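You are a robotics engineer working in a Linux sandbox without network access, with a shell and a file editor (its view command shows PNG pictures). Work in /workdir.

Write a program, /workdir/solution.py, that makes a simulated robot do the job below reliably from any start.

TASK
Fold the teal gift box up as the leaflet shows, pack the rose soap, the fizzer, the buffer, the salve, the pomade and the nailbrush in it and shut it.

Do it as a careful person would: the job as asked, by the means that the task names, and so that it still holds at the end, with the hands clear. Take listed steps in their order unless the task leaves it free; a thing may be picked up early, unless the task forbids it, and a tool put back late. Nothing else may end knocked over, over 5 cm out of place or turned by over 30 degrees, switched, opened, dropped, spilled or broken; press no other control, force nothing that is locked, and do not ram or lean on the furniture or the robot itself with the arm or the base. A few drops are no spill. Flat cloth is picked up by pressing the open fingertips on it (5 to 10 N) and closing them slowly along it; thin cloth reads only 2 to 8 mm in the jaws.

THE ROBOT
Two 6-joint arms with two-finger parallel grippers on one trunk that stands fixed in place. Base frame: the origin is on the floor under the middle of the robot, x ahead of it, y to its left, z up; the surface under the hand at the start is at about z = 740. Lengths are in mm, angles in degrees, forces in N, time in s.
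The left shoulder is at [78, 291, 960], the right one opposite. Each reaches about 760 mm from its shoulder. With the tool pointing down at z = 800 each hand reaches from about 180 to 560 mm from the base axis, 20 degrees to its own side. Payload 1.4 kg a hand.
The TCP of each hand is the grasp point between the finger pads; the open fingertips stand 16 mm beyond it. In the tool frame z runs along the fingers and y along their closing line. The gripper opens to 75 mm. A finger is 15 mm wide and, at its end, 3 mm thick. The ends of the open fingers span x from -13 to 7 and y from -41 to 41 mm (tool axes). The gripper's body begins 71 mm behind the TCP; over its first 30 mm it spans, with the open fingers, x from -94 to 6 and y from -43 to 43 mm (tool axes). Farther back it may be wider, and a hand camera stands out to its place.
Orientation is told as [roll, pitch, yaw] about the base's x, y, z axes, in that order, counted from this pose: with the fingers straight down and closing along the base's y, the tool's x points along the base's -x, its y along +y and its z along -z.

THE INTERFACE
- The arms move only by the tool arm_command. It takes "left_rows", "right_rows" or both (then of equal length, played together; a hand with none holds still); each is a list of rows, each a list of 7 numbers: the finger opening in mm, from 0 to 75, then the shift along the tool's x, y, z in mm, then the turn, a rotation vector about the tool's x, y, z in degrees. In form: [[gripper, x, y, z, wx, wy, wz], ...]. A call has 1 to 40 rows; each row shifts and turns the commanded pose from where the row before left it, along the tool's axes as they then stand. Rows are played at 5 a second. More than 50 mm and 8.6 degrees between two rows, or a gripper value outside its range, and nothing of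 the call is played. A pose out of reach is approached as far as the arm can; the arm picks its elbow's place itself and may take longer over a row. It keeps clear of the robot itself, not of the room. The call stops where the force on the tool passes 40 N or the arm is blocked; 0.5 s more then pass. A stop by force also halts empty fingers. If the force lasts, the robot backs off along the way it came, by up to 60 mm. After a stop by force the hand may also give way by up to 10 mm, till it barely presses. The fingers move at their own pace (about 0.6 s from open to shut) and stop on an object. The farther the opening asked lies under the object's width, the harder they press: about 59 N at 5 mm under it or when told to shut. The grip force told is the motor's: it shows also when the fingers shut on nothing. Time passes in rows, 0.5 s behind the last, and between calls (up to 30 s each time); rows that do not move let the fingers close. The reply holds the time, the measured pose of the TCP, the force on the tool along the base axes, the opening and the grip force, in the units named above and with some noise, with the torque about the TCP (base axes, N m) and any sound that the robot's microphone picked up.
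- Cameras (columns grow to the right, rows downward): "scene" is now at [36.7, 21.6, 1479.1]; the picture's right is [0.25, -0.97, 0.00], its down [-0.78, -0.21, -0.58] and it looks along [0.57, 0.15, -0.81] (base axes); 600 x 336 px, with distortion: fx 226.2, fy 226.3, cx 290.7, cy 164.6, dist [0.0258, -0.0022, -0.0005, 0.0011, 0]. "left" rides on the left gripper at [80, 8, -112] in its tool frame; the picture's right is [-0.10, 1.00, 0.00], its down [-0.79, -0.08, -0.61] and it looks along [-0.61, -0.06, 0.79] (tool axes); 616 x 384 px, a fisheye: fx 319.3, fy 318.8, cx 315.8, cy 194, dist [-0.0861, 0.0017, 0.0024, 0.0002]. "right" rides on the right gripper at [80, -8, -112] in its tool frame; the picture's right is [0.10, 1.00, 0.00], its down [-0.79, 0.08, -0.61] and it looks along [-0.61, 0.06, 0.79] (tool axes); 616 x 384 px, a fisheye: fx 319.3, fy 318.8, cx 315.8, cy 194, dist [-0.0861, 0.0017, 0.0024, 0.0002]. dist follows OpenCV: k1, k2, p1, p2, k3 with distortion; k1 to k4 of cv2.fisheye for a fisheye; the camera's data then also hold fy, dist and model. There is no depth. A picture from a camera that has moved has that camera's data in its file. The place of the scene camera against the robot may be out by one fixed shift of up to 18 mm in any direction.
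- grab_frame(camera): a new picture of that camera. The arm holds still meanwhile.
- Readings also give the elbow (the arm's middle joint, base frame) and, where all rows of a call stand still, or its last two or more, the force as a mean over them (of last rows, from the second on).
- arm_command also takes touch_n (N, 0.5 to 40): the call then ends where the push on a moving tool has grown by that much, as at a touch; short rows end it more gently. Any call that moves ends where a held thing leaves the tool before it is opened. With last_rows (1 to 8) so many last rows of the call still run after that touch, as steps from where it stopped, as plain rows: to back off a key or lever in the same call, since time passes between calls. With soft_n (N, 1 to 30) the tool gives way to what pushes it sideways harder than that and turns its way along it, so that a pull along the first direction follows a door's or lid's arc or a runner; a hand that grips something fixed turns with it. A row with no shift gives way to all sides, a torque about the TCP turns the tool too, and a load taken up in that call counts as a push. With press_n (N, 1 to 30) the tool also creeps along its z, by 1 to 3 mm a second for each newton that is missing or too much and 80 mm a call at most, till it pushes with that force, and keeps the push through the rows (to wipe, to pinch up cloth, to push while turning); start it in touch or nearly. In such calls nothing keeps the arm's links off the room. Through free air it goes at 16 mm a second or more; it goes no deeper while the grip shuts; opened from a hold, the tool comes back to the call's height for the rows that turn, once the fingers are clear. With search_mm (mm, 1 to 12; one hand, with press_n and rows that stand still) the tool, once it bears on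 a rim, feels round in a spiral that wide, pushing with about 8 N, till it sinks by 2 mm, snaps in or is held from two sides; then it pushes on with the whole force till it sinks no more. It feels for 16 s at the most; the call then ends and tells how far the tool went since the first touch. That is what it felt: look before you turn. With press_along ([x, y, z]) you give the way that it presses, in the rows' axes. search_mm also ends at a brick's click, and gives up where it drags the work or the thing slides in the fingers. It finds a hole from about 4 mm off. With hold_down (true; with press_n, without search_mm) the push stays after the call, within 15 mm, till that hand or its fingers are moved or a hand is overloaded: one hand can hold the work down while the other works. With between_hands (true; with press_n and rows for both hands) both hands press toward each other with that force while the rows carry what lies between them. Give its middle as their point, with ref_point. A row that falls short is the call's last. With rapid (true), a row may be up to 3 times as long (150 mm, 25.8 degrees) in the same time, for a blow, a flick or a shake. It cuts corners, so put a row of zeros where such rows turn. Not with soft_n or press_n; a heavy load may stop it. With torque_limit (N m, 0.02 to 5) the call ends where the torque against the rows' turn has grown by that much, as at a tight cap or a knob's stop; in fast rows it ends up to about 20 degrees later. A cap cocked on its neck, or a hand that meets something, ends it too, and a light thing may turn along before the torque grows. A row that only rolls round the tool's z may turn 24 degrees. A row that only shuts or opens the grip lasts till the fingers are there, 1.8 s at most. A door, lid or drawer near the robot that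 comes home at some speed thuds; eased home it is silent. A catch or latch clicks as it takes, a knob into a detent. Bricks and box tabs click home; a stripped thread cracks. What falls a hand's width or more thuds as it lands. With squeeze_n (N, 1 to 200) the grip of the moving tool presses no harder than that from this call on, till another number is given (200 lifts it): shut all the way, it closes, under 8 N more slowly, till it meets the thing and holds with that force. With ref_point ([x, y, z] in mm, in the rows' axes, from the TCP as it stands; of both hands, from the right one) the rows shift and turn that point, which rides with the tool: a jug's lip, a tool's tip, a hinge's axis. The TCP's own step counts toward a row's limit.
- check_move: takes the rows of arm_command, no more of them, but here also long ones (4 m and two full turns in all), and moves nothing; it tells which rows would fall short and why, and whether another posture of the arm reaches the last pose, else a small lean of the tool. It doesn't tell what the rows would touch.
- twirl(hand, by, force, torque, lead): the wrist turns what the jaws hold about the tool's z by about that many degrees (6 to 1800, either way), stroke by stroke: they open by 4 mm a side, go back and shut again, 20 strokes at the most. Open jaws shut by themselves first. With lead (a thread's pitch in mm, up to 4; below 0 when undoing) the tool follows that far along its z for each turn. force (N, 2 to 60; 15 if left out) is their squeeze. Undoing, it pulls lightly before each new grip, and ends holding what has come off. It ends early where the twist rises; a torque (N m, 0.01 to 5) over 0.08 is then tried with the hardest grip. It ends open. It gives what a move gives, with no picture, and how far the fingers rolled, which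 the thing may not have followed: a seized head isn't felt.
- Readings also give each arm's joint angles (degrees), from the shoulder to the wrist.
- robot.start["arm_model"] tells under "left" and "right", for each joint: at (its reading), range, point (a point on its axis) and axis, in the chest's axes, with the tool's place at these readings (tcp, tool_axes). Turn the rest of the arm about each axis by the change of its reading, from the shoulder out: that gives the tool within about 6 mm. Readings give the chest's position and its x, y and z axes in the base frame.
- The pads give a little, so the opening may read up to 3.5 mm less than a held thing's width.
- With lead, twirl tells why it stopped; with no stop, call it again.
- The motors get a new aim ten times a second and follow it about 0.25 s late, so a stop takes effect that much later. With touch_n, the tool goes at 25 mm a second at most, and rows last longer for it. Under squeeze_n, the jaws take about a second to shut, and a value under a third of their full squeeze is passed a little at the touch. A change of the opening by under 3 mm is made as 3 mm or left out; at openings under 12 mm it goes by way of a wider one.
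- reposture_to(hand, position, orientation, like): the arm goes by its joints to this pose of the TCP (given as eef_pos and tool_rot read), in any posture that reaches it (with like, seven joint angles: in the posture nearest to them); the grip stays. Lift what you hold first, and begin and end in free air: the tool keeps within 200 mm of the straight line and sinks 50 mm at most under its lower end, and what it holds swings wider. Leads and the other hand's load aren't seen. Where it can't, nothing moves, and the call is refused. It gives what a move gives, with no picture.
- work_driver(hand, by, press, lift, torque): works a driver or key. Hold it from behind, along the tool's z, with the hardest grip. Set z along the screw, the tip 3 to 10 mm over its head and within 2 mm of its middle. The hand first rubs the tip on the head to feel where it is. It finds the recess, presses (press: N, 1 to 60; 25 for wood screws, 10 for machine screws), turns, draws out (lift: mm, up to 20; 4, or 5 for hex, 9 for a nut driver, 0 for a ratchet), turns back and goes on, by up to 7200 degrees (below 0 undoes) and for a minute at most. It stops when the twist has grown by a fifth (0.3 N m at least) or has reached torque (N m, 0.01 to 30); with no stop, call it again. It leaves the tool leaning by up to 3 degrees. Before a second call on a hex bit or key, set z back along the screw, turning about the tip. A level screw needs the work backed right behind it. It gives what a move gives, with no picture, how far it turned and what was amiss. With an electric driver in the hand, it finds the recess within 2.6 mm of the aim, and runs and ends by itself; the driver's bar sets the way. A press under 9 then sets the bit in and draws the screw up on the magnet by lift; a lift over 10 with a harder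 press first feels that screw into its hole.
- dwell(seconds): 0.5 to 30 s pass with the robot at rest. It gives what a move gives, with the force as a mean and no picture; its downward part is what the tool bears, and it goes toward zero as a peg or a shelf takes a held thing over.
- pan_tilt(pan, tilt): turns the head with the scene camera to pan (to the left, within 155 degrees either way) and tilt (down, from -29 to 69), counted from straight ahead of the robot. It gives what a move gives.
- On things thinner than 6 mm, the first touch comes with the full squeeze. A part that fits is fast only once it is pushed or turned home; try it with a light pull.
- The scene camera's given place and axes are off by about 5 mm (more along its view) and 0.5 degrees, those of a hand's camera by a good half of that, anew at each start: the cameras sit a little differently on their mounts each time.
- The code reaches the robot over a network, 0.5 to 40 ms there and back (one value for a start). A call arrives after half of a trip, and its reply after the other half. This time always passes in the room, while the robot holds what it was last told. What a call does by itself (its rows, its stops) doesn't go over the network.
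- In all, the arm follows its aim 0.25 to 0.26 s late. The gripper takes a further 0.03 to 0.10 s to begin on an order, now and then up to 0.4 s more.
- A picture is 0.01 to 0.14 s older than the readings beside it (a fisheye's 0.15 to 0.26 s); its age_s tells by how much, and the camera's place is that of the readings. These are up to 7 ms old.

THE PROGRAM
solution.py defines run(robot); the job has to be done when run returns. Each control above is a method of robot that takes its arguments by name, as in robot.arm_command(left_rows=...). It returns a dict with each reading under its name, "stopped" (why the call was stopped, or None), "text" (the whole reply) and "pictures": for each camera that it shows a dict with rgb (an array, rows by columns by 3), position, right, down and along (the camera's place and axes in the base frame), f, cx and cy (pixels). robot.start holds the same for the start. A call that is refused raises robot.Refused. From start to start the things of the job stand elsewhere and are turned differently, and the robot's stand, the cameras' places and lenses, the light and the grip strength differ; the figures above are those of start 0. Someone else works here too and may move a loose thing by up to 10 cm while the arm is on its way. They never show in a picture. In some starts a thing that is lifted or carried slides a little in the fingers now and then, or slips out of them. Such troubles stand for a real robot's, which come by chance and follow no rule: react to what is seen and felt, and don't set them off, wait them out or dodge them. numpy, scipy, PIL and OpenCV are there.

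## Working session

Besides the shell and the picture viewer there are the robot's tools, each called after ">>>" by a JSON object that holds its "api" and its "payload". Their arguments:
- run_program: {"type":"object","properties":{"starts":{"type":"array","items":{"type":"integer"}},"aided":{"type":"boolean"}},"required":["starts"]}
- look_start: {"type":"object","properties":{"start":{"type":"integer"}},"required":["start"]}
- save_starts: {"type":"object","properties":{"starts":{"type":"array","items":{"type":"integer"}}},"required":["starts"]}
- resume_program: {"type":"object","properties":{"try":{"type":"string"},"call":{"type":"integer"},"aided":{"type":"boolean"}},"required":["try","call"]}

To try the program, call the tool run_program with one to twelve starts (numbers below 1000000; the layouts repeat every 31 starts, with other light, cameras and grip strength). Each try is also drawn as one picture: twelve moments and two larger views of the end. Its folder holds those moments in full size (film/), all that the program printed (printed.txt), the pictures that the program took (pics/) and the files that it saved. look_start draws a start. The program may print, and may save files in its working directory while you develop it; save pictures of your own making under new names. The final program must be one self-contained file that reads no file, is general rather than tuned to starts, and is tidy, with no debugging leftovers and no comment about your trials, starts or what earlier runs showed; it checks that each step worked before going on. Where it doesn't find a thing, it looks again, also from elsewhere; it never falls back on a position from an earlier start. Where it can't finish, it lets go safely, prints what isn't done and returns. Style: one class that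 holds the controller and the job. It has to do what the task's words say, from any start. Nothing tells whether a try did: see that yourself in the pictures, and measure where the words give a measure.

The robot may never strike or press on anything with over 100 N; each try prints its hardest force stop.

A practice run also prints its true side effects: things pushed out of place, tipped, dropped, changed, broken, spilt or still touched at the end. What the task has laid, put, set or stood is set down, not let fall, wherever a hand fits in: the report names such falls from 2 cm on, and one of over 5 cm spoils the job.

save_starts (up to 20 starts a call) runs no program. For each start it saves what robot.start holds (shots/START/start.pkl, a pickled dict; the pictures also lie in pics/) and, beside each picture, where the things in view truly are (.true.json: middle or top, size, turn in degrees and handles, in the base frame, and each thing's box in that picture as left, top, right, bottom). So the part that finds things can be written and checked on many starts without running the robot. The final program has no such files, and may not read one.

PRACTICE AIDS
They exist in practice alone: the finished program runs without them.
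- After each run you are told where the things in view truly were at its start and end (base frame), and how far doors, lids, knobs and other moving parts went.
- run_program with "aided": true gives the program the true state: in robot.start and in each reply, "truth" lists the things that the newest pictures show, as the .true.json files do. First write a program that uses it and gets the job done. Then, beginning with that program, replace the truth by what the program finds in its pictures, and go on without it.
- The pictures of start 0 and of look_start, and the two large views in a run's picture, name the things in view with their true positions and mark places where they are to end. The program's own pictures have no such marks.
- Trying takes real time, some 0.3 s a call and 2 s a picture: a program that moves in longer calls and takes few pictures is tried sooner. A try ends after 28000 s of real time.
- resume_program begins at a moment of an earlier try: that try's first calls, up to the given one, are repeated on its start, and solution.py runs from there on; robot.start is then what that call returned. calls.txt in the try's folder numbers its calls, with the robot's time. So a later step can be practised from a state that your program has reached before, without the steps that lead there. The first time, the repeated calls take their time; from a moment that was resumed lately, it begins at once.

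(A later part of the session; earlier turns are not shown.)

```bash
cd /workdir && cat src/a_items.py src/b_motion.py
```

```text
def top_view(view, cells, z):
    """A picture as a map of the plane at height z; rows run along x, columns along y.

    Gives the logarithm of the colours, where the map is teal, and where it is in sight.
    """
    points = np.dstack([cells, np.full(cells.shape[:2], z)])
    pixels = project(view, points)
    seen = np.array([unhidden(view, row) for row in unit(points - view.eye)])
    return np.log(sample(view.rgb, pixels) + 8), sample(view.teal, pixels) > 0.5, seen


def disc(width):
    return cv2.getStructuringElement(cv2.MORPH_ELLIPSE, (width | 1, width | 1))


def grown(mask, by):
    return cv2.dilate(np.uint8(mask), disc(2 * by)) > 0


def wide_parts(mask, width):
    return cv2.morphologyEx(np.uint8(mask), cv2.MORPH_OPEN, disc(width)) > 0


def blurred(image, width):
    return cv2.GaussianBlur(np.float32(image), (0, 0), width)


def front_edge(light, usable):
    """The x of the last straight step in brightness before the table's middle."""
    step = np.ma.masked_array(light[4:] - light[:-4], ~(usable[4:] & usable[:-4]))
    step = step[:110, abs(MAP[0, :, 1]) < 420]
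    strength = np.where(step.count(1) > 40, abs(np.ma.median(step, 1)).filled(0), 1.0)
    last = np.flatnonzero(np.r_[True, strength[1:] > 0.1])[-1]
    first = max(last - 4, 0)
    return MAP[first + strength[first : last + 1].argmax() + 2, 0, 0]


def survey(view):
    """The table's extent and front edge, the leaflet's stand, and small things that stand out."""
    colour, teal, seen = top_view(view, MAP, TABLE)
    soft = blurred(colour, 1.6)
    hue = soft - soft.mean(2, keepdims=True)
    smooth = np.linalg.norm(np.gradient(soft, axis=(0, 1)), axis=(0, 3)) < 0.035
    light = colour.mean(2)
    edge = front_edge(light, seen & ~grown(teal, 3))
    middle = (abs(MAP - [edge + 170, 0]) < [130, 450]).all(2) & seen & ~teal
    plain = seen & smooth & (np.linalg.norm(hue - np.median(hue[middle], 0), axis=2) < 0.07)
    plain &= (MAP[..., 0] > edge) & (abs(light - np.median(light[middle])) < 0.35)
    count, labels = cv2.connectedComponents(np.uint8(wide_parts(plain, 7)), connectivity=4)
    bare = (np.bincount(labels[middle], minlength=count)[labels] > 500) & (labels > 0)
    if not bare.any():
        raise RuntimeError("the table cannot be made out")
    hull = cv2.convexHull(cv2.findNonZero(np.uint8(bare)))
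    top = cv2.fillConvexPoly(np.zeros(bare.shape, np.uint8), hull, 1) > 0
    box = grown(grown(wide_parts(teal, 13), 12) & teal, 3)
    stand = grown(wide_parts(top & seen & ~bare & ~grown(wide_parts(teal, 41), 25), 37), 1)
    known = grown(top, 4) & seen & ~box & ~stand
    ground = blurred(colour * bare[..., None], 10) / (blurred(bare, 10)[..., None] + 1e-9)
    contrast = np.where(known[..., None], np.exp(colour - ground) - 1, 0)
    detail = abs(colour - blurred(colour, 2)).mean(2) * known
    strength = blurred(np.minimum(3 * contrast.std(2) + detail, 0.35), 5)
    peaks = (strength == cv2.dilate(strength, disc(21))) & (strength > 0.07)
    r, g, b = blurred(contrast, 3.6)[peaks].T
    rays = unit(np.column_stack([MAP[peaks], np.full(len(r), TABLE)]) - view.eye)
    return SimpleNamespace(
        room=MAP[::4, ::4][~grown(~top, 14)[::4, ::4]],
        edge=edge,
        stand=MAP[stand & ~np.roll(stand, 1, 0) & (MAP[..., 0] > 520)],
        spots=at_height(view, rays, TABLE + 11)[:, :2],
        looks=np.column_stack([(r + g + b) / 3, r - g, b - g, strength[peaks]]),
    )


def item_outline(item, yaw):
    """Corners of an item's footprint about its middle."""
    if item.round:
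        angles = np.arange(0, 360, 15)
        return np.column_stack([cos(angles), sin(angles)]) * item.width / 2
    corners = np.array([(1, 1), (-1, 1), (-1, -1), (1, -1)]) * [item.length, item.width] / 2
    return corners @ turn(yaw * EZ)[:2, :2].T


def item_distance(item, points):
    """How far points of the table are from an item's footprint."""
    offsets = points[..., :2] - item.spot
    if item.round:
        return np.linalg.norm(offsets, axis=-1) - item.width / 2
    local = offsets @ turn(item.yaw * EZ)[:2, :2]
    return (abs(local) - [item.length / 2, item.width / 2]).max(-1)


def fit_item(view, item, spot, others=()):
    """Match an item's silhouette near a spot.  Gives how well it stands out, its place and yaw."""

    def filled(points):
        hull = cv2.convexHull(np.int32((points[:, ::-1] + 60) * 16))
        return cv2.fillConvexPoly(np.zeros((121, 121), np.float32), hull, 1, shift=4)

    for reach in (32, 5):
        cells = spot + np.dstack(np.mgrid[-90:91, -90:91])
        colour, teal, seen = top_view(view, cells, TABLE + item.height)
        known = seen & ~grown(teal, 3)
        ground = np.median(colour[known | (known.mean() < 0.4)], 0)
        for other in others:
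            known &= item_distance(other, cells) > 3
        hue = (blurred(colour, 1) - ground).std(2)
        detail = blurred(abs(blurred(colour, 0.7) - blurred(colour, 2.5)).mean(2), 1.5)
        strength = np.float32(np.minimum(10 * hue + 5 * detail, 1) * known)
        down = item.height / (view.eye[2] - TABLE)
        matches = []
        for yaw in range(0, 1 if item.round else 180, 4):
            corners = item_outline(item, yaw)
            body = filled(np.vstack([corners, corners + (view.eye[:2] - spot - corners) * down]))
            inner, ring = body + filled(corners), grown(body, 6) - body
            score = cv2.filter2D(strength, -1, inner / inner.sum() - ring / ring.sum())
            score[abs(cells - spot).max(2) > reach] = -1
            matches.append((score.max(), cells.reshape(-1, 2)[score.argmax()], yaw))
        score, spot, yaw = max(matches, key=lambda match: match[0])
    return score, spot, yaw

class BoxPacker:
    """The two-arm controller and the job.  A step that cannot be done raises RuntimeError."""

    def __init__(self, robot):
        self.robot = robot
        self.reading = robot.start
        self.arms = {}
        for hand in SIDE:
            self.arms[hand] = SimpleNamespace(cal=CAL_MEAN.copy(), opening=75.0, box=None)
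            self.resync(hand)
        self.head = np.eye(4)  # correction of the scene camera's given place
        self.box = np.eye(4)  # mirrored when the lid lies to the robot's right
        self.angles = dict.fromkeys(CREASES, 0.0)
        self.worked = set()  # creases that the present step may have changed
        self.clicks = 0
        self.locked = {}  # angles that the tabs have fixed
        self.front_hand, self.lid_hand = "right", "left"
        self.items = [SimpleNamespace(**dict(zip(ITEM_FIELDS, row)), packed=False) for row in ITEMS]
        self.load = None  # the hand that carries an item, and where it took it
        self.table = None
        self.set_share = 0.68  # share of a fold beyond its elastic range that the card keeps

    # ------------------------------------------------------------------ motion

    def joints(self, hand):
        """Joint readings, made finer by the tool's pose, less what a push bends the arm by."""
        angles = Rotation.from_euler("xyz", self.reading[hand + "_tool_rot"], degrees=True)
        R = angles.as_matrix() @ np.diag([-1.0, 1.0, -1.0])
        fine = inverse_kinematics(hand, np.array(self.reading[hand + "_eef_pos"]), R)
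        read = np.delete(self.reading[hand + "_joint angles"], 2)
        read = read if fine is None else np.clip(fine, read - 0.05, read + 0.05)
        return read - self.arms[hand].bend

    def opening(self, hand):
        return self.reading[hand + "_opening"]

    def resync(self, hand):
        """Take the measured pose as the commanded one."""
        arm = self.arms[hand]
        arm.bend, arm.doubtful = np.zeros(6), True
        arm.goal = self.joints(hand)
        arm.command = forward_kinematics(hand, arm.goal)[:2]
        arm.lead, arm.push, arm.point, arm.queue = np.zeros(6), np.zeros(3), TIP, []

    def abandon(self, hand):
        """Drop a hand's queued moves; its command and its push stay as they are."""
        arm = self.arms[hand]
        arm.goal, arm.lead, arm.queue = self.joints(hand), np.zeros(6), []

    def feel_command(self, hand):
        """After a stop, find the exact command again: moving joints trail it by their friction."""
        arm = self.arms[hand]
        if arm.doubtful:
            arm.doubtful = False
            trails, goal = [], arm.goal
            for way in (1, -1):
                self.add_goal(hand, goal + (way + 1) * JOINT_FRICTION * [1, -1, 1, -1, 1, 1])
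                self.play()
                trails.append(inverse_kinematics(hand, *arm.command) - self.joints(hand))
            q = inverse_kinematics(hand, *arm.command) - np.mean(trails, 0)
            arm.command = forward_kinematics(hand, q)[:2]

    def pose(self, hand, point=TIP, q=None):
        """Where a point of the tool is, and the tool's axes."""
        p, R, _ = true_pose(hand, self.joints(hand) if q is None else q, self.arms[hand].cal)
        return p + R @ point, R

    def solve(self, hand, p, R, point=TIP):
        return true_joints(hand, p - R @ point, R, self.arms[hand].cal)

    def spheres(self, hand, q=None):
        q = self.joints(hand) if q is None else q
        return arm_spheres(hand, q, self.arms[hand].cal, self.opening(hand))

    def force(self, hand):
        """The push at the tool's working point, from how far each joint trails its command."""
        arm = self.arms[hand]
        q = self.joints(hand) + arm.bend
        p, R, places, axes = forward_kinematics(hand, q)
        levers = np.cross(axes, p + R @ arm.point - places) / 1000
        lag = np.degrees(levers) / (JOINT_STIFFNESS * JOINT_FRICTION)[:, None]
        return np.linalg.pinv(lag) @ ((inverse_kinematics(hand, *arm.command) - q) / JOINT_FRICTION)

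    def add_row(self, hand):
        """Queue the command that holds the goal against friction and gives the wanted push."""
        arm = self.arms[hand]
        p, R, places, axes = forward_kinematics(hand, arm.goal)
        torque = np.cross(axes, p + R @ arm.point - places) @ arm.push / 1000
        arm.bend = torque * JOINT_GIVE
        q = arm.goal + arm.lead + arm.bend + np.degrees(torque / JOINT_STIFFNESS)
        p, R = forward_kinematics(hand, np.clip(q, JOINT_LOW, JOINT_HIGH))[:2]
        arm.queue.append((arm.opening, p, R))

    def add_goal(self, hand, q):
        arm = self.arms[hand]
        step = q - arm.goal
        limit = np.maximum(JOINT_FRICTION, abs(arm.lead) - 0.1 * abs(step))
        arm.lead = np.clip(arm.lead + 3 * step, -limit, limit)
        arm.goal = q
        self.add_row(hand)

    def add_line(self, hand, p=None, R=None, point=None, opening=None, push=None, step=15.0):
        """Queue a straight move of a point of the tool; what is not given stays as it is."""
        arm = self.arms[hand]
        arm.point = arm.point if point is None else point
        arm.opening = arm.opening if opening is None else float(np.clip(opening, 0, 75))
        p0, R0 = self.pose(hand, arm.point, arm.goal)
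        push0 = arm.push
        shift = np.zeros(3) if p is None else p - p0
        twist = np.zeros(3) if R is None else turn_vector(R0.T @ R)
        more = np.zeros(3) if push is None else push - push0
        rows = [shift / step, twist / min(4, step / 2), more / min(4, step / 2)]
        count = int(np.linalg.norm(rows, axis=1).max()) + 1
        for t in np.arange(1, count + 1) / count:
            q = self.solve(hand, p0 + shift * t, R0 @ turn(twist * t), arm.point)
            if joint_margin(q) < -5:
                self.play()
                raise RuntimeError(f"the {hand} hand cannot reach")
            arm.push = push0 + more * t
            self.add_goal(hand, q)

    def next_rows(self, hand):
        """The rows that lead through as many of the queued poses as one call takes."""
        arm, rows = self.arms[hand], []
        while len(rows) < min(40, len(arm.queue)):
            (p, R), (opening, p1, R1) = arm.command, arm.queue[len(rows)]
            shift, twist = R.T @ (p1 - p), turn_vector(R.T @ R1)
            parts = max(1, np.linalg.norm(shift) / 48, np.linalg.norm(twist) / 8.4)
            arm.command = p + R @ shift / parts, R @ turn(twist / parts)
            if parts > 1:
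                arm.queue.insert(len(rows), (opening, *arm.command))
            rows.append(np.r_[opening, shift / parts, twist / parts].tolist())
        return rows

    def play(self, **options):
        """Send the queued moves of both arms, and check that they were carried out."""
        while any(arm.queue for arm in self.arms.values()):
            rows = {hand: self.next_rows(hand) for hand in SIDE if self.arms[hand].queue}
            done = max(map(len, rows.values()))
            for hand, own in rows.items():
                own += [[own[-1][0]] + [0.0] * 6] * (done - len(own))
            named = {hand + "_rows": own for hand, own in rows.items()}
            self.reading = self.robot.arm_command(**named, **options)
            stopped, text = self.reading["stopped"], self.reading["text"]
            self.clicks += text.count("click")
            emptied = re.search(r"stopped in row (\d+).*left the tool", text)
            if emptied:
                done = int(emptied[1]) - 1
            elif stopped or "short by" in text:
                for hand, arm in self.arms.items():
                    self.abandon(hand)
                    arm.doubtful |= hand in rows
                    if stopped or hand in rows and np.linalg.norm(arm.push) < 4:
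                        self.resync(hand)
                raise RuntimeError(stopped or "an arm fell short of its way")
            for hand, arm in self.arms.items():
                arm.queue = arm.queue[done:]
                if emptied:
                    arm.command = forward_kinematics(hand, self.joints(hand) + arm.bend)[:2]
                    arm.doubtful = True
                    self.add_row(hand)

    def grip(self, hand, opening, squeeze=15.0):
        self.arms[hand].opening = float(np.clip(opening, 0, 75))
        self.add_row(hand)
        self.play(squeeze_n=squeeze)

    def move(self, hand, *where, squeeze=None, **how):
        self.add_line(hand, *where, **how)
        self.play(**({"squeeze_n": squeeze} if squeeze else {}))

    def wait(self, seconds=0.5):
        self.reading = self.robot.dwell(seconds=seconds)
        self.clicks += self.reading["text"].count("click")

    def settle(self, hand, tolerance=1.2):
        """Take out what friction has left between the goal and the arm."""
        arm = self.arms[hand]
        for _ in range(3):
            miss = self.pose(hand)[0] - self.pose(hand, q=arm.goal)[0]
            if np.linalg.norm(miss) < tolerance:
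                break
            error = arm.goal - self.joints(hand)
            way = np.sign(error)
            lead = way * np.clip(way * arm.lead + abs(error), 0.7 * JOINT_FRICTION, 3.0)
            arm.lead = np.where(abs(error) < 0.07, arm.lead, lead)
            self.add_row(hand)
            self.play()

    def insist(self, hand, limit, tolerance=2.5):
        """Push harder, up to a limit, until the tool is at its goal.  Tells if it got there."""
        arm = self.arms[hand]
        for last in (False, False, False, False, True):
            miss = self.pose(hand, arm.point, arm.goal)[0] - self.pose(hand, arm.point)[0]
            if last or np.linalg.norm(miss) < tolerance:
                return np.linalg.norm(miss) < tolerance
            p, R, places, axes = forward_kinematics(hand, arm.goal)
            levers = np.cross(axes, p + R @ arm.point - places)
            push = arm.push + np.linalg.solve(levers.T / JOINT_STIFFNESS @ levers, 1000 * miss)
            self.move(hand, push=push * min(1.0, limit / np.linalg.norm(push)), step=3.0)

    def headroom(self, hand, q, height, card):
        """How far the hand is above a height over the table, above the box and above the deck."""
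        spheres = self.spheres(hand, q)[:-12]
        x, y, z, radius = *place(np.linalg.inv(self.box), spheres[:, :3]).T, spheres[:, 3]
        under = (abs(card[:, 1:2] - y) < radius + 25) & (abs(x) < radius + 125)
        floor = np.maximum(height, (under * card[:, 2:]).max(0) + 22)
        floor = np.maximum(floor, (spheres[:, 0] - radius < DECK_X) * (DECK_Z + 22 - TABLE))
        return (z - radius - floor).min()

    def add_swing(self, hand, goal, height=60.0, opening=None):
        """Queue a move by the joints, arched so that the hand passes over everything."""
        if joint_margin(goal) < 0:
            raise RuntimeError(f"the {hand} hand cannot reach")
        arm = self.arms[hand]
        arm.opening = arm.opening if opening is None else opening
        card = card_points(panel_frames(np.eye(4), self.angles))
        count = int(abs((goal - arm.goal) / [3.0, 3.0, 4.0, 5.0, 5.0, 6.0]).max() * 1.3) + 2
        t, up = np.linspace(0, 1, count + 1), np.array([0.0, -1.0, 0.0, 0.0, 0.0, 0.0])
        path = arm.goal + np.outer(t - 0.06 * sin(360 * t), goal - arm.goal)
        needed = [
            next((a for a in range(45) if self.headroom(hand, q + a * up, height, card) > 0), 45)
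            for q in path
        ]
        arch = (needed - 2.5 * count * abs(t - t[:, None])).max(1)
        rise = [path[0] + a * up for a in np.arange(2.5, arch[1], 2.5)]
        fall = [goal + a * up for a in np.arange(0, max(arch[-2], 1), 2.5)[::-1]]
        for q in (*rise, *(path + np.outer(arch, up))[1:-1], *fall):
            self.add_goal(hand, q)

    def park(self, *hands):
        for hand in hands:
            self.add_swing(hand, np.array([-45.0, 5.0, 92.0, 75.0, 90.0, 0.0]), 100.0)
        self.play()
        for hand in hands:
            self.feel_command(hand)

    def box_pose(self, box, at, along, side, offset=np.zeros(3)):
        """Room pose for a pose in the box frame; offset leads from the tip to the point meant."""
        B = box[:3, :3]
        R = tool_axes(B @ along, B @ side)
        return place(box, at), R, TIP + R.T @ B @ offset

    def add_reach(self, hand, *pose, push=None, **how):
        """Queue a straight move in the box frame, as this hand last saw the box."""
        box = self.arms[hand].box
        push = None if push is None else box[:3, :3] @ push
        self.add_line(hand, *self.box_pose(box, *pose), push=push, **how)

    def reach(self, hand, *pose, squeeze=None, **how):
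        self.add_reach(hand, *pose, **how)
        self.play(**({"squeeze_n": squeeze} if squeeze else {}))

    def hover(self, hand, *pose, height=60.0, opening=None):
        self.arms[hand].box = self.box
        self.add_swing(hand, self.solve(hand, *self.box_pose(self.box, *pose)), height, opening)
        self.play()

    def margin(self, hand, *pose):
        return joint_margin(self.solve(hand, *self.box_pose(self.box, *pose)))

    def in_box(self, hand):
        """Where the tool's working point is in the box frame."""
        arm = self.arms[hand]
        return place(np.linalg.inv(arm.box), self.pose(hand, arm.point)[0])

    def lift(self, hand, height=75.0):
        """Stop pressing and go straight up."""
        arm = self.arms[hand]
        self.add_line(hand, push=np.zeros(3))
        p = self.pose(hand, arm.point, arm.goal)[0]
        self.move(hand, np.r_[p[:2], max(p[2], TABLE + height)], step=12.0)
```

```bash
cd /workdir && cat src/c_sight.py src/d_fold.py
```

```text
    # ------------------------------------------------------------------- sight

    def snap(self, camera):
        """Take a picture and give it the camera's calibrated place."""
        self.wait()
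        picture = self.robot.grab_frame(camera=camera)["pictures"][camera]
        rgb = np.asarray(picture["rgb"], np.float32)
        r, g, b = cv2.split(cv2.GaussianBlur(rgb, (0, 0), 0.7))
        u, _, v = np.linalg.svd(np.column_stack([picture[k] for k in ("right", "down", "along")]))
        view = SimpleNamespace(
            camera=camera,
            rgb=rgb,
            teal=np.clip((np.minimum(g, b) - r - 0.3 * abs(g - b)) / (g + b + 10) / 0.22, 0, 1),
            focal=np.array([picture["f"], picture.get("fy", picture["f"])]),
            centre=np.array([picture["cx"], picture["cy"]]),
            distortion=np.array(picture.get("dist", [0.0] * 5), float),
            fisheye=picture.get("model") == "fisheye",
            mount=frame(u @ v, picture["position"]),
            arms=np.vstack([self.spheres(hand) for hand in SIDE]),
        )
        if camera in SIDE:
            view.joints = self.joints(camera)
            p, R = forward_kinematics(camera, view.joints)[:2]
            view.mount = np.linalg.inv(frame(R, p)) @ view.mount
        T = self.camera_frame(view)
        view.axes, view.eye = T[:3, :3], T[:3, 3]
        return view

    def camera_frame(self, view, cal=None):
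        if view.camera == "scene":
            return self.head @ view.mount
        cal = self.arms[view.camera].cal if cal is None else cal
        p, R, _ = true_pose(view.camera, view.joints, cal)
        return frame(R, p) @ view.mount @ frame(turn(cal[15:18]), cal[18:21])

    @staticmethod
    def laid_flat(box):
        """The nearest pose in which the box's floor lies on the table."""
        x = unit(box[:3, 0] * [1, 1, 0])
        y = np.cross(EZ, x) * np.sign(np.linalg.det(box))
        return frame(np.column_stack([x, y, EZ]), [*box[:2, 3], TABLE])

    def box_guesses(self, view, yaws):
        """Poses in which the box covers the picture's largest teal patch, the best first."""
        count, labels, stats, _ = cv2.connectedComponentsWithStats(np.uint8(view.teal > 0.5))
        pixels = np.argwhere(np.ones(labels.shape)[::4, ::4]) * 4
        rays = sight_lines(view, pixels[:, ::-1])
        spots = at_height(view, rays, TABLE)
        near = (abs(spots[:, :2] - [420, 0]) < [330, 520]).all(1) & unhidden(view, rays)
        rays, spots, labels = rays[near], spots[near], labels[tuple(pixels[near].T)]
        if not labels.any():
            return []
        patch = labels == np.bincount(labels)[1:].argmax() + 1
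        guesses = []
        for yaw in yaws:
            box = frame(turn(yaw * EZ) @ self.box[:3, :3], spots[patch].mean(0))
            for _ in range(2):
                covered = np.isfinite(cast(view.eye, rays, panel_frames(box, self.angles))).any(0)
                if covered.any():
                    box[:3, 3] += spots[patch].mean(0) - spots[covered].mean(0)
            guesses.append(((covered != patch).sum(), box))
        return [box for _, box in sorted(guesses, key=lambda guess: guess[0])]

    @staticmethod
    def scan_creases(view, fit, pivot, spread, names):
        """Improve a fit by trying every angle for some of the creases."""
        for name in sorted(names, key=CREASES.index):
            support = {}
            for angle in np.arange(0.0, 93.0 if name in ("back wall", "lid") else 121.0, 4.0):
                frames = panel_frames(fit.box, {**fit.angles, name: angle})
                points, away, _, clear = outline(view, frames)
                found = find_edges(view, points, away, clear, 4)[1] if clear.any() else clear
                support[angle] = (found - 0.4) @ clear
            for angle in sorted(support, key=support.get)[-2:]:
                other = fit_box(view, fit.box, {**fit.angles, name: angle}, pivot, spread, (6, 4, 3))
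                fit = max(fit, other, key=lambda fit: fit.support)
        return fit

    def find_box(self, yaws=range(-40, 41, 10), changed=()):
        """With both arms out of the way, find the box in the scene camera's picture."""
        self.park(*SIDE)
        doubt = 1.0 if np.allclose(self.head, np.eye(4)) else 0.01
        loose = 0.1 + 10.0 * np.isin(CREASES, changed)
        spread = np.r_[20, 20, doubt * np.array([12, 0.5, 0.5]), 8, loose]
        for pan, tilt in ((0, 62), (15, 52), (-15, 52)):
            self.reading = self.robot.pan_tilt(pan=pan, tilt=tilt)
            view = self.snap("scene")
            fits = [
                fit_box(view, box, self.angles, box[:3, 3], spread, (10, 6, 4, 2, 2))
                for box in self.box_guesses(view, yaws)[:4] + [self.box]
            ]
            fit = max(fits, key=lambda fit: fit.support)
            fit = self.scan_creases(view, fit, fit.box[:3, 3], spread, changed)
            self.fit = fit
            if fit.quality > 0.7:
                self.box, self.angles = self.laid_flat(fit.box), {**fit.angles, **self.locked}
                self.head = self.box @ np.linalg.inv(fit.box) @ self.head
                return
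        raise RuntimeError("the box cannot be found")

    def look(self, hand, *changed):
        """Measure the box from a hand's camera; changed are creases that were just worked."""
        self.worked.update(changed)
        self.feel_command(hand)
        view = self.snap(hand)
        tip = self.pose(hand)[0]
        loose = [0.3 + 0.03 * abs(self.angles[n]) * (n not in self.locked) for n in CREASES]
        loose += 15.0 * np.isin(CREASES, changed)
        loose += 6.0 * np.array([" ear" in n and PANELS[n].parent in changed for n in CREASES])
        spread = np.r_[8, 8, 2.5, 0.4, 0.4, 3, loose]
        fit = fit_box(view, self.box, self.angles, tip, spread, (30, 16, 8, 4, 3))
        fit = self.scan_creases(view, fit, tip, spread, changed)
        self.fit = fit
        if fit.quality < 0.6:
            raise RuntimeError("the box is not where it was")
        self.arms[hand].box, self.box = fit.box, self.laid_flat(fit.box)
        self.angles = {**fit.angles, **self.locked}

    def viewpoints(self, hand, count):
        """Well spread postures from which a hand's camera sees much of the flat blank."""
        random = np.random.default_rng(1)
        postures = []
        for _ in range(1500):
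            heading = turn(EZ * (random.uniform(-115, 115) - 30 * SIDE[hand]))
            R = turn([*random.uniform(-32, 32, 2), 0]) @ heading @ tool_axes(-EZ, -EX)
            target = place(self.box, [random.uniform(-70, 70), random.uniform(-110, 250), 0])
            eye = target - R @ [-0.4, 0.0, 0.92] * random.uniform(190, 300)
            tip = eye - R @ [80.0, 0.0, -128.0]
            q = self.solve(hand, tip, R)
            if tip[2] > TABLE + 55 and tip[1] * SIDE[hand] > -120 and joint_margin(q) > 5:
                x = self.spheres(hand, q)[:-12, 0]
                if x.max() < 530 and x.min() > 150 and self.headroom(hand, q, 55.0, EDGES.points) > 0:
                    postures.append((eye[2], q))
        postures = np.array([q for _, q in sorted(postures, key=lambda entry: -entry[0])])
        chosen = list(postures[:1])
        while len(chosen) < min(count, len(postures)):
            apart = np.linalg.norm((postures[:, None] - chosen) * [1, 1, 1, 1, 1.5, 0.7], axis=2)
            chosen.append(postures[apart.min(1).argmax()])
        return chosen[:1] + sorted(chosen[1:], key=lambda q: q[5] * -np.sign(chosen[0][5]))

    def calibrate_arm(self, hand):
        """Learn the arm's and its camera's errors from pictures of the flat blank."""
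        arm = self.arms[hand]
        spread = np.r_[25, 25, 15, 4, 4, 4, [0.1] * len(CREASES)]
        sightings = []

        def misfit(cal):
            errors = [(cal - CAL_MEAN) / CAL_SPREAD]
            for view, tip, box, weight in sightings:
                moved = frame(view.axes, view.eye) @ np.linalg.inv(self.camera_frame(view, cal))
                D = moved @ self.box @ np.linalg.inv(box)
                errors.append(weight @ np.r_[place(D, tip) - tip, turn_vector(D[:3, :3])])
            return np.concatenate(errors)

        for q in self.viewpoints(hand, 12):
            self.add_swing(hand, q, opening=0.0)
            self.play()
            view, tip = self.snap(hand), self.pose(hand)[0]
            fit = fit_box(view, self.box, self.angles, tip, spread, (50, 40, 25, 12, 6, 3, 3))
            if fit.quality > 0.65:
                seen = np.linalg.inv(fit.information[:6, :6] + np.diag(spread[:6] ** -2))
                doubt = seen + np.diag([0.4] * 3 + [0.08] * 3) ** 2
                sightings.append((view, tip, fit.box, np.linalg.cholesky(np.linalg.inv(doubt)).T))
                arm.cal = least_squares(misfit, arm.cal, loss="soft_l1", f_scale=2, max_nfev=8).x
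        self.park(hand)
        self.misfit = misfit(arm.cal)
        return len(sightings) >= 8 and np.median(abs(misfit(arm.cal))) < 1.8

    def calibrate(self):
        """Find the flat blank and calibrate both arms on it."""
        self.find_box(range(0, 360, 10))
        self.box[:3, 0] *= np.sign(self.box[0, 0])
        self.lid_hand = "left" if self.box[1, 1] > 0 else "right"
        self.front_hand = OTHER[self.lid_hand]
        for hand in SIDE:
            for _ in range(3):
                before = self.box
                calibrated = self.calibrate_arm(hand)
                self.find_box()
                if calibrated and abs((self.box - before) * [200, 200, 0, 1]).max() < 2.5:
                    break
            else:
                raise RuntimeError(f"the {hand} arm cannot be calibrated")

    # ----------------------------------------------------------------- folding

    def slant(self, hand, *spots):
        """Finger and camera directions, in the box frame, for work at some spots.

        The tool leans toward its shoulder, no more than it must.
        """
        out = place(self.box, np.mean(spots, 0)) - SHOULDER[hand]
        out = self.box[:3, :3].T @ unit(out * [1, 1, 0])
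        slants = [(out * sin(lean) - EZ * cos(lean), -out) for lean in range(0, 45, 4)]
        spots = [spot + z * EZ for spot in spots for z in (0, 70)]
        return max(slants, key=lambda s: min(18, *(self.margin(hand, spot, *s) for spot in spots)))

    def hold(self, hand, spot, force, slant=None):
        """Press the box to the table with a fingertip."""
        spot = np.array([*spot, CARD])
        slant = slant or self.slant(hand, spot)
        self.hover(hand, spot + 75 * EZ, *slant, opening=0.0)
        self.look(hand)
        self.add_reach(hand, spot + 5 * EZ, *slant, step=10.0)
        self.reach(hand, spot, *slant, push=-force * EZ, step=2.0)

    def withdraw(self, *hands):
        for hand in hands:
            self.lift(hand)
        self.park(*hands)

    def station(self, name):
        """The pose in which the box is within reach for a part of the work."""
        (x, inset, y), mirror = STATIONS[name], SIDE[self.lid_hand]
        x = max(x, self.table.edge + inset)
        return frame(np.diag([1.0, mirror, 1.0]), [x, y * mirror, TABLE])

    def slide_blank(self, station):
        """Slide the blank to a station, with a fingertip of each hand pressed on it."""
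        spots = {self.front_hand: CARD * EZ - 25 * EY, self.lid_hand: CARD * EZ + 190 * EY}
        goal = self.station(station)
        for _ in range(6):
            self.find_box()
            start = self.box
            ways = {hand: place(goal, spot) - place(start, spot) for hand, spot in spots.items()}
            far = max(np.linalg.norm(way) for way in ways.values())
            if far < 12:
                return
            slants = {}
            for hand, spot in spots.items():
                slants[hand] = self.slant(hand, spot, spot + 1.2 * ways[hand] @ start[:3, :3])
                self.hover(hand, spot + 70 * EZ, *slants[hand], opening=0.0)
            for hand, spot in spots.items():
                self.look(hand)
                self.reach(hand, spot + 4 * EZ, *slants[hand], step=10.0)
            for hand, spot in spots.items():
                self.add_reach(hand, spot, *slants[hand], push=-7 * EZ, step=1.6)
            self.play()
            twist = turn_vector(goal[:3, :3] @ start[:3, :3].T)
            for hand, spot in spots.items():
                first = self.pose(hand, q=self.arms[hand].goal)[0] - place(start, spot)
                pull = 4 * ways[hand] / max(np.linalg.norm(ways[hand]), 15)
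                self.add_line(hand, push=pull * 0.99 - 7 * EZ)
                for t in np.linspace(0, 1.15 + 7 / far, int(far / 8) + 3)[1:]:
                    box = frame(turn(twist * t) @ start[:3, :3], (start + (goal - start) * t)[:3, 3])
                    self.add_line(hand, place(box, spot) + first)
            self.play()
            for hand in spots:
                self.add_line(hand, self.pose(hand)[0] + 3 * EZ, push=np.zeros(3))
            self.play()
            for hand in spots:
                self.lift(hand)
            self.box = goal
        raise RuntimeError("the blank does not slide into place")

    @staticmethod
    def pinch_pose(plan, roll, gap, height=0.0):
        """One fingertip stands back from a crease; the other is rolled up about it."""
        outward, tilt = plan.panel.outward, plan.twist * max(roll - 10, 0)
        across = outward * cos(roll) + EZ * sin(roll)
        along = (outward * sin(roll) - EZ * cos(roll)) * cos(tilt) + plan.side * sin(tilt)
        height += CARD / 2 + 2 * sin(roll) + 4 * abs(sin(tilt))
        anchor = plan.spot - plan.back * outward + height * EZ
        return anchor, along, plan.side, -across * gap / 2

    @staticmethod
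    def pinch_gap(plan, roll, angle):
        """The opening at which such a pinch holds its panel at an angle."""
        ahead = angle - roll
        if ahead < 90:
            return plan.back * cos(roll) + plan.panel.length * cos(ahead) + CARD / 2 * sin(ahead)
        return (CARD / 2 + plan.back * sin(angle) + CARD * cos(angle)) / sin(ahead)

    def plan_pinch(self, hand, name, goal, liked=EZ):
        """The pinch, among places along a crease, in which the hand can roll farthest."""
        panel, angle = PANELS[name], max(self.angles[name], 0.0)
        tangent = np.cross(EZ, panel.outward)
        plans = []
        for shift, side, twist in product(range(-36, 37, 18), (tangent, -tangent), (0, -0.5, 0.5)):
            for roll in range(58 if angle < LOW else 46, 9, -4):
                plan = SimpleNamespace(panel=panel, angle=angle, side=side, twist=twist, roll=roll)
                plan.spot = panel.crease + shift * tangent
                plan.back, plan.goal, plan.limit = 5.0, roll + angle, goal
                if angle >= LOW:
                    back = (panel.length - 12) * sin(goal - roll) / sin(roll)
                    plan.back, plan.goal = min(back, 48.0, 68 - panel.length * cos(angle)), goal
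                poses = [ABOVE, (-6, 70, 8), (10, 70, 15), (roll, 70)]
                poses.append((roll, self.pinch_gap(plan, roll, plan.goal)))
                worst = min(self.margin(hand, *self.pinch_pose(plan, *pose)) for pose in poses)
                if worst > 2:
                    plan.merit = roll + 0.1 * min(worst, 20) + 5 * side @ liked
                    plan.merit -= 0.02 * abs(shift) + 6 * abs(twist)
                    plans.append(plan)
                    break
        if not plans:
            raise RuntimeError(f"the {name} is out of reach")
        return max(plans, key=lambda plan: plan.merit)

    def pinch(self, hand, plan):
        """Pin the card at a crease with one finger and fold the panel up with the other.

        Gives the angle that the panel was folded to.
        """
        pose, gap_at = partial(self.pinch_pose, plan), partial(self.pinch_gap, plan)
        width = gap_at(0, plan.angle)
        gap = min(75.0, width + 10)
        level, above = -np.degrees(plan.dip / gap), 8 + plan.panel.length * sin(plan.angle)
        self.add_reach(hand, *pose(level, gap, above), opening=gap, step=10.0)
        self.reach(hand, *pose(level, gap, 7), step=10.0)
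        self.settle(hand, 2.5)
        self.add_reach(hand, *pose(level, gap), push=-4.0 * EZ, step=1.2)
        self.reach(hand, *pose(level, gap), push=-20.0 * EZ, step=6.0)
        roll = self.pry(hand, plan) if plan.angle < LOW else self.bend_over(hand, plan, level)
        held = self.opening(hand)
        reached = min(np.arange(roll, 180.0), key=lambda angle: abs(gap_at(roll, angle) - held - 4))
        for gap in np.linspace(held, 70, 6)[1:]:
            self.add_reach(hand, *pose(roll, gap), opening=gap, push=-5.0 * EZ * (gap < 70))
        self.add_reach(hand, *pose(max(roll - 10, 10), 70, 15))
        self.reach(hand, *pose(*ABOVE), opening=75.0)
        return 0.0 if plan.angle < 15 and held < width - 16 else reached

    def pry(self, hand, plan):
        """Take a low panel between its crease and its edge, and roll it up."""
        pose = partial(self.pinch_pose, plan)
        if plan.squeeze > 15:
            plan.back = 0.0  # so hard a squeeze draws the pinning fingertip into the crease
        width = self.pinch_gap(plan, 0, plan.angle)
        least = self.pinch_gap(plan, plan.roll, plan.limit) - 2 if plan.angle >= 15 else 0.0
        asked, level = np.clip(least, width - 20, width - 8), -np.degrees(plan.dip / (width - 2))
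        self.reach(hand, *pose(level, width - 2), opening=asked, squeeze=plan.squeeze)
        self.wait()
        for roll in np.minimum([2, 15, 30, 45, 60], plan.roll):
            squeeze = min(plan.squeeze, 15.0)
            self.reach(hand, *pose(roll, self.opening(hand) + 2), step=4.5, squeeze=squeeze)
            lost = plan.angle < 15 and self.opening(hand) < width - 15
            if roll == plan.roll or lost:
                return roll

    def bend_over(self, hand, plan, level):
        """Close the fingers while rolling, so that the outer one pushes a raised panel over."""
        closing = 8.0
        for roll in np.minimum([level, 3, 8, 14, 21, 28, 35, 42] + [50] * 6, plan.roll):
            gap = self.opening(hand)
            angle = plan.goal if roll == plan.roll else min(plan.goal, roll + 78)
            asked = max(gap - closing - 10, self.pinch_gap(plan, roll, angle) - 4)
            pose = self.pinch_pose(plan, roll, max(gap - closing, asked) + 2)
            self.reach(hand, *pose, opening=asked, push=-20.0 * EZ, step=4.0, squeeze=13.0)
            closing = np.clip(gap - self.opening(hand), 0, 8)
            if roll == plan.roll and closing < 1:
                break
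        return roll

    def fold(self, hand, name, rest, limit):
        """Fold a panel over, at most to limit, until it stays near the angle rest."""
        side, misses = EZ, 0
        for _ in range(12):
            angle = self.angles[name]
            goal = min(limit if angle > 50 else 125, 18 + rest / self.set_share)
            plan = self.plan_pinch(hand, name, goal, side)
            if side @ plan.side < 0.5:
                side = plan.side
                self.hover(hand, *self.pinch_pose(plan, *ABOVE), opening=75.0)
                self.look(hand, name)
                continue
            plan.dip, plan.squeeze = PRIES[misses % len(PRIES)] if angle < 8 else (1.6, 24.0)
            reached = self.pinch(hand, plan)
            self.angles[name] = max(angle, (reached - 18) * self.set_share)
            self.look(hand, name)
            if reached > goal - 6 and angle >= LOW:
                self.set_share = float(np.clip(self.angles[name] / (goal - 18), 0.5, 0.9))
            misses += self.angles[name] < angle + 3
            if self.angles[name] > rest - 4 or goal == limit < reached + 8:
                break
        if self.angles[name] < rest - 20:
            raise RuntimeError(f"the {name} does not stay up")

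    def fold_side_wall(self, name):
        self.slide_blank(name)
        self.fold(self.front_hand, name, 84, 143)

    def ear_pose(self, name, angle, height=0.0):
        """The fingers stand astride an ear, which is turned to an angle."""
        panel = PANELS[name]
        wall = (self.angles[panel.parent] + 86) / 2
        T = panel_frames(np.eye(4), {**self.angles, name: angle, panel.parent: wall})[name]
        way = np.sign(panel.crease[0])
        side = way * (panel.outward * cos(max(angle, 20)) - way * EX * sin(max(angle, 20)))
        top = place(T, [144 * way, *panel.crease[1:]] + 38 * panel.outward)
        return top + height * EZ, -EZ, side, 19 * EZ - 6 * side

    def fold_ear(self, hand, name):
        """Turn an ear in between the nearly shut fingers, which spares the wall that bears it."""
        pose = partial(self.ear_pose, name)
        self.hover(hand, *pose(30, 40), opening=60.0)
        self.look(hand, name)
        for goal in (147, 152, 156):
            angle = max(self.angles[name], 0.0)
            if angle > 62:
                return
            self.add_reach(hand, *pose(angle, 25), opening=70.0)
            self.reach(hand, *pose(angle), step=8.0)
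            self.settle(hand, 5.0)
            self.grip(hand, 5.0)
            for now in np.linspace(angle, goal, 16):
                self.add_reach(hand, *pose(now))
            self.play()
            for now in np.linspace(goal, 75, 8):
                self.add_reach(hand, *pose(now), opening=5.0 if now > 115 else 18.0)
            self.reach(hand, *pose(75, 45), opening=50.0, step=8.0)
            self.angles[name] = 72.0
            self.look(hand, name)
        raise RuntimeError(f"the {name} does not stay in")

    def fold_ears(self):
        self.slide_blank("ears")
        for end, hand, y in (("front", self.front_hand, 200), ("back", self.lid_hand, -160)):
            self.hold(OTHER[hand], (0, y), 12.0)
            for side in ("far", "near"):
                self.fold_ear(hand, f"{side} {end} ear")
            self.withdraw(*SIDE)
```

```bash
cd /workdir && cat src/e_tray.py
```

```text
    # -------------------------------------------------- front wall, back wall, lid

    @staticmethod
    def rolled(y, z, roll, gap=0.0, x=0.0, pitch=0.0):
        """A fingertip at a place in the box frame, rolled toward the lid.

        With a positive gap the finger nearer the lid is meant, with a negative one the other.
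        """
        R = turn(pitch * EY) @ turn(roll * EX)
        return np.array([x, y, z]), R @ -EZ, -EX, R @ EY * gap / 2

    def outside(self, name, distance, clear=0.0, **angles):
        """The y and z of a point on a panel's outer face, some distance from its crease."""
        angles = {key.replace("_", " "): angle for key, angle in angles.items()}
        T, panel = panel_frames(np.eye(4), {**self.angles, **angles})[name], PANELS[name]
        return place(T, panel.crease + distance * panel.outward - (CARD / 2 + clear) * EZ)[1:]

    def crease_inner_wall(self):
        self.slide_blank("front wall")
        self.fold(self.front_hand, "inner wall", 58, 165)
        self.park(self.front_hand)

    def raise_front_wall(self):
        """Lift the front wall by its crease until a finger fits under it, then push it up."""
        hand = self.front_hand

        def pose(angle, distance, roll=40, height=0):
            y, z = self.outside("front wall", distance, front_wall=angle)
            return self.rolled(y, z + height, roll, -75, ASIDE)

        self.hold(self.lid_hand, (20, 30), 20.0, self.rolled(0, 0, -18)[1:3])
        self.hover(hand, *pose(0, 90, height=60), opening=75.0)
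        self.look(hand, "front wall")
        self.add_reach(hand, *pose(0, 90, height=25), step=10.0)
        self.reach(hand, *pose(0, 70, height=7), step=10.0)
        if self.angles["front wall"] < 20:
            self.reach(hand, *pose(0, 66, height=2), push=-3 * EZ, step=1.5)
            self.reach(hand, *pose(0, 50, height=2), push=4 * EY - EZ, step=3.0)
            for angle in range(10, 61, 10):
                self.add_reach(hand, *pose(angle, 52), push=turn(-angle * EX) @ [0, 2, 3], step=4.0)
            self.play()
            self.add_reach(hand, *pose(30, 75), push=0 * EZ, step=6.0)
        self.reach(hand, *pose(8, 62, 50), step=6.0)
        for angle, roll in ((12, 50), (30, 50), (45, 50), (60, 48), (75, 45), (90, 42)):
            push = turn(-angle * EX) @ EZ * (2 + angle / 30)
            self.add_reach(hand, *pose(angle, 38, roll), push=push, step=4.0)
        self.play()

    def roll_in(self, pitch):
        """Press the inner wall down over the ears, which draws the sides in, and pinch it flat."""
        hand, pose = self.front_hand, partial(self.rolled, x=ASIDE)
        for roll, gap in ((66, 75), (66, 62), (66, 49), (46, 48)):
            self.add_reach(hand, *pose(-84, 41, roll, -gap), opening=gap, push=3.7 * EY, step=4.0)
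        self.play(squeeze_n=20.0)
        z = 72.0
        for force in np.minimum(np.arange(3.0, 40.0), 19):
            y = np.interp(z, [34, 46, 58, 72], [-60, -55, -47, -46])
            roll = np.interp(z, [42, 58, 72], [0, 16, 34])
            gap = min(47.0, (y + 90) / cos(roll))
            down = pose(y, max(z - 5, 48), roll, gap)
            self.reach(hand, *down, opening=gap, push=-force * EZ, step=3.0)
            self.wait(1.0)
            _, y, z = self.in_box(hand)
            if z < 33:
                break
        if z >= 33 or y < -68:
            raise RuntimeError("the inner wall does not go down")
        pose = partial(pose, pitch=pitch)
        self.reach(hand, *pose(-58, 13, 0, 31), opening=31.0, push=-EZ, step=4.0)
        for gap in (24, 18, 13, 9):
            self.reach(hand, *pose(-83, 13, 0, -gap), opening=gap - 4, step=2.0, squeeze=35.0)
        self.grip(hand, 0.0, 45.0)
        self.wait()
        if not 6 < self.opening(hand) < 11.5:
            raise RuntimeError("the inner wall does not lie flat")
        self.angles.update({**dict.fromkeys(TRAY, 89.0), "rim": 57.0, "inner wall": 123.0})

    def lock_tabs(self, lean):
        """Press on the rim while the pinch keeps the tabs over their slots, until they click."""
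        hand, presser = self.front_hand, self.lid_hand
        slant = turn(-lean * EX) @ -EZ, turn(238 * EZ) @ EX
        self.lift(presser, 90)
        self.add_reach(presser, [-55, 20, 90], *slant)
        self.reach(presser, [-70, -66, 74], *slant)
        self.look(presser)
        self.clicks, seated = 0, False
        for force in (15, 19, 22, 24, 26, 27, 28, 29, 30, 31, 32, 32):
            if not seated:
                self.reach(presser, [-70, -78, 64], *slant, step=6.0)
                self.settle(presser)
                self.add_reach(presser, [-70, -78, 52], *slant, step=1.5)
                self.move(presser, push=-5 * EZ, step=1.5)
            self.grip(hand, 0.0, 8.0)
            self.move(presser, push=-force * (EZ + 0.08 * self.box[:3, 1]), step=3.0)
            self.wait()
            self.grip(hand, 13.0)
            _, y, z = self.in_box(presser)
            seated = abs(y - 0.1 * force + 78) < 4.5 and z > 41 and self.clicks < 2
            if not seated:
                self.move(presser, push=0 * EZ)
            if self.clicks >= 2:
                break
        else:
            raise RuntimeError("the tabs do not click home")
        self.locked = dict.fromkeys(TRAY, 89.5)
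        self.angles.update(self.locked)
        self.add_reach(presser, [-70, -72, 68], *slant)
        self.reach(presser, [-60, -20, 110], *slant)
        self.grip(hand, 40.0)
        self.park(presser)
        self.reach(hand, *self.rolled(-80, 85, 0, 0, ASIDE / 2), step=8.0)

    def fold_front(self):
        if not self.locked:
            self.raise_front_wall()
            self.angles["front wall"] = 56.0
            pose = partial(self.rolled, -83, 10, 0, 0, ASIDE)
            pitch = max(p for p in range(13) if not p or self.margin(self.front_hand, *pose(p)) > 12)
            self.roll_in(pitch)
            self.lock_tabs(27 - pitch / 3)

    def square_rim(self):
        """Press the rim flat: the tabs hold it with some play, which handling the tray uses up."""
        hand = self.front_hand
        slant = -EZ, turn(-40 * EZ) @ -EX
        self.hover(hand, [0, -78, 80], *slant, opening=0.0)
        self.look(hand)
        self.reach(hand, [0, -77.5, 60], *slant, step=6.0)
        self.settle(hand)
        self.add_reach(hand, [0, -77.5, 50], *slant, step=1.5)
        self.move(hand, push=-5 * EZ, step=1.5)
        for force in (15, 22, 27, 30):
            self.move(hand, push=-force * EZ, step=3.0)
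            if abs(self.in_box(hand)[1] + 77.5) > 4:
                break
        self.lift(hand, 80)

    def take_tray(self, station):
        """Take the tray by its front wall and slide it to a station."""
        hand, arm, goal = self.front_hand, self.arms[self.front_hand], self.station(station)
        self.hover(hand, *self.rolled(-78, 85, 0), opening=45.0)
        self.look(hand)
        self.reach(hand, *self.rolled(-78, 18, 0), step=8.0)
        self.settle(hand, 2.0)
        self.grip(hand, 0.0, 25.0)
        arm.box, self.box = goal @ np.linalg.inv(self.box) @ arm.box, goal
        self.reach(hand, *self.rolled(-78, 18, 0), step=6.0)
        self.look(hand)

    def leave_tray(self):
        self.move(self.front_hand, push=0 * EZ)
        self.grip(self.front_hand, 30.0)
        self.lift(self.front_hand, 90)

    def slide_tray(self, station):
        if abs((self.box - self.station(station)) * [200, 200, 0, 1]).max() > 10:
            self.park(self.lid_hand)
            self.take_tray(station)
            self.leave_tray()
        self.park(self.front_hand)

    def fold_on_lid(self, name, rest, limit):
        self.slide_tray(name)
        self.fold(self.lid_hand, name, rest, limit)

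    def tuck_back_ears(self):
        """Push the back ears right in: while they stick out they jam the back wall."""
        hand = self.lid_hand
        self.move(self.front_hand, push=-15 * EZ)
        for name, way in (("far back ear", 1), ("near back ear", -1)):
            slant = np.array([0.25 + 0.25 * way, -0.3, -1]), -EX
            self.hover(hand, [48 * way, 118, 80], *slant, opening=0.0)
            self.look(hand, name)
            if self.angles[name] < 86:
                self.add_reach(hand, [48 * way, 118, 28], *slant, step=8.0)
                self.add_reach(hand, [48 * way, 80, 28], *slant, step=6.0)
                self.add_reach(hand, [58 * way, 48, 28], *slant, step=6.0)
                self.reach(hand, [85 * way, 30, 28], *slant, push=3 * way * EX, step=4.0)
                self.add_reach(hand, [55 * way, 50, 28], *slant, push=0 * EX, step=8.0)
                self.lift(hand, 85)
                self.look(hand, name)
            if self.angles[name] < 84:
                raise RuntimeError(f"the {name} does not stay in")
        self.move(self.front_hand, push=0 * EZ)

    def raise_back_wall(self):
        """Tilt the tray to get a finger under the lid, and push the back wall up with it."""
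        holder, hand = self.front_hand, self.lid_hand
        self.worked.add("back wall")
        if self.angles["back wall"] > 20:
            return
        self.park(hand)
        self.take_tray("lid")
        self.tuck_back_ears()
        self.hover(hand, *self.rolled(325, 75, -60), opening=0.0)
        self.look(hand)
        self.reach(holder, *self.rolled(-85, 19, 22), step=5.0)
        self.add_reach(hand, *self.rolled(310, 33, -60), step=10.0)
        self.reach(hand, *self.rolled(240, 33, -60), step=10.0)
        self.add_reach(hand, *self.rolled(236, 72, -60), step=5.0)
        self.reach(holder, *self.rolled(-78, 18, 0), step=5.0)
        self.move(holder, push=-12 * EZ)
        for back, lid, distance, roll, force in (
            (35, 12, 120, -60, 1),
            (48, 13, 100, -65, 1),
            (60, 8, 50, -65, 2),
            (70, 3, 10, -62, 3),
            (90, 0, 10, -58, 4),
        ):
            pose = self.rolled(*self.outside("lid", distance, 3, back_wall=back, lid=lid), roll)
            self.reach(hand, *pose, push=turn(back * EX) @ EZ * force, step=6.0)
        for back, distance, clear in ((50, 20, 3), (34, 60, 3), (26, 135, 10), (26, 195, 20)):
            pose = self.rolled(*self.outside("lid", distance, clear, back_wall=back, lid=0), -68)
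            self.add_reach(hand, *pose, push=0 * EZ, step=8.0)
        self.play()
        self.leave_tray()
        self.angles.update({"back wall": 34.0, "lid": 0.0})
        self.look(holder, "back wall")
        if self.angles["back wall"] <= 20:
            raise RuntimeError("the back wall does not stay up")

    def bring_lid_over(self):
        """Push the lid most of the way over, with the other hand on the rim to steady the box."""
        front, hand = self.front_hand, self.lid_hand
        self.hover(front, *self.rolled(-85, 85, 50, -6), opening=0.0)
        self.look(front, "back wall", "lid")
        self.reach(front, *self.rolled(-79, 60, 50, -6), step=8.0)
        self.settle(front)
        self.reach(front, *self.rolled(-79, 52, 50, -6), push=-5 * EZ, step=1.5)
        self.reach(front, *self.rolled(-79, 52, 50, -6), push=2 * EY - 18 * EZ, step=4.0)
        self.hover(hand, *self.rolled(*self.outside("lid", 195, 20), -68), opening=0.0)
        self.reach(hand, *self.rolled(*self.outside("lid", 135, 15), -68))
        for back, lid, distance, roll, force in (
            (54, 0, 135, -68, 0),
            (72, 5, 132, -64, 1),
            (90, 15, 126, -58, 1),
            (91, 32, 120, -48, 1),
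            (91, 48, 115, -40, 1.5),
            (91, 64, 110, -35, 2),
        ):
            lid = max(lid, self.angles["lid"])
            y, z = self.outside("lid", distance, 1, back_wall=back, lid=lid)
            push = turn((back + lid) * EX) @ EZ * force
            self.add_reach(hand, *self.rolled(y, z, roll), push=push, step=5.0)
        self.play()
        self.move(front, push=0 * EZ)
        self.add_reach(front, *self.rolled(-85, 62, 55), step=4.0)
        self.add_reach(front, *self.rolled(-120, 75, 55), step=8.0)
        self.reach(front, *self.rolled(-120, 125, 35))
        self.angles.update({"back wall": 90.0, "lid": 64.0})
        self.look(front, "lid")
        if not 56 < self.angles["lid"] < 72:
            raise RuntimeError("the lid does not come over")

    def add_fork(self, lid, flap, slope, force, above=0.0):
        """Queue a move of the front hand with one finger on the lid and the other on its flap."""
        y, z = self.outside("flap", 20, 1, back_wall=90, lid=lid, flap=flap)
        gap = (20 * sin(flap) - 2.5 * cos(flap) + CARD) / sin(slope)
        push = force * np.array([0, sin(lid), -cos(lid)]) - min(force, 0.5) * EZ
        pose = self.rolled(y, z + above, slope + lid - 90, -gap)
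        self.add_reach(self.front_hand, *pose, opening=gap, push=push, step=4.0)

    def tuck_flap(self):
        """Bend the flap in against a finger behind the box, and lower it behind the front wall.

        The flap is left springy, because it is its pressure on that wall that keeps the lid shut.
        """
        front, back = self.front_hand, self.lid_hand
        lid, flap = self.angles["lid"], self.angles["flap"]
        self.grip(front, 32.0, 60.0)
        self.add_fork(lid, flap, 42, 0, above=18.0)
        self.play()
        self.settle(front)
        self.add_fork(67, flap, 42, 0.5)
        self.play()
        self.lift(back, 125)
        self.add_reach(back, *self.rolled(105, 80, -50))
        self.add_reach(back, *self.rolled(100, 42, -55), step=8.0)
        self.reach(back, *self.rolled(86, 42, -55), step=3.0)
        for force in np.arange(1.0, 7.0, 0.7):
            self.add_fork(70, min(62 + 14 * force, 106), min(40 + 4 * force, 52), force)
            self.add_line(back, push=-force * EY, step=0.5)
            self.play()
            if force > 3 and self.in_box(back)[1] - self.in_box(front)[1] < 156:
                break
        self.add_fork(78, 106, 52, force)
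        self.play()
        self.add_line(back, push=0 * EY, step=1.5)
        for roll, gap in ((30, 30), (18, 31), (8, 33), (8, 50)):
            self.add_reach(front, *self.rolled(-50, 76, roll, gap), opening=gap, push=-EZ, step=5.0)
        self.press_lid()
        self.reach(back, *self.rolled(125, 75, -50))

    def press_lid(self):
        hand = self.front_hand
        self.reach(hand, *self.rolled(-52, 51, 8, 50), push=-2 * EZ, step=3.0)
        self.insist(hand, 8.0)
        self.lift(hand, 110)
        self.angles.update({"back wall": 88.0, "lid": 92.0, "flap": 88.0})

    def lid_gape(self):
        """By how many degrees the lid is open."""
        return 180.0 - self.angles["back wall"] - self.angles["lid"]

    def shut(self):
        self.worked |= {"back wall", "lid"}
        if self.lid_gape() > 14:
            self.slide_tray("lid")
            self.square_rim()
            self.bring_lid_over()
            self.tuck_flap()
        self.park(self.lid_hand)
        for _ in range(3):
            self.hover(self.front_hand, *self.rolled(-52, 110, 8, 50), opening=50.0)
            self.wait(3.0)
            self.look(self.front_hand, "lid")
            if self.lid_gape() < 2.5:
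                return self.park(self.front_hand)
            if self.lid_gape() > 14:
                break
            self.press_lid()
        raise RuntimeError("the lid does not stay shut")
```

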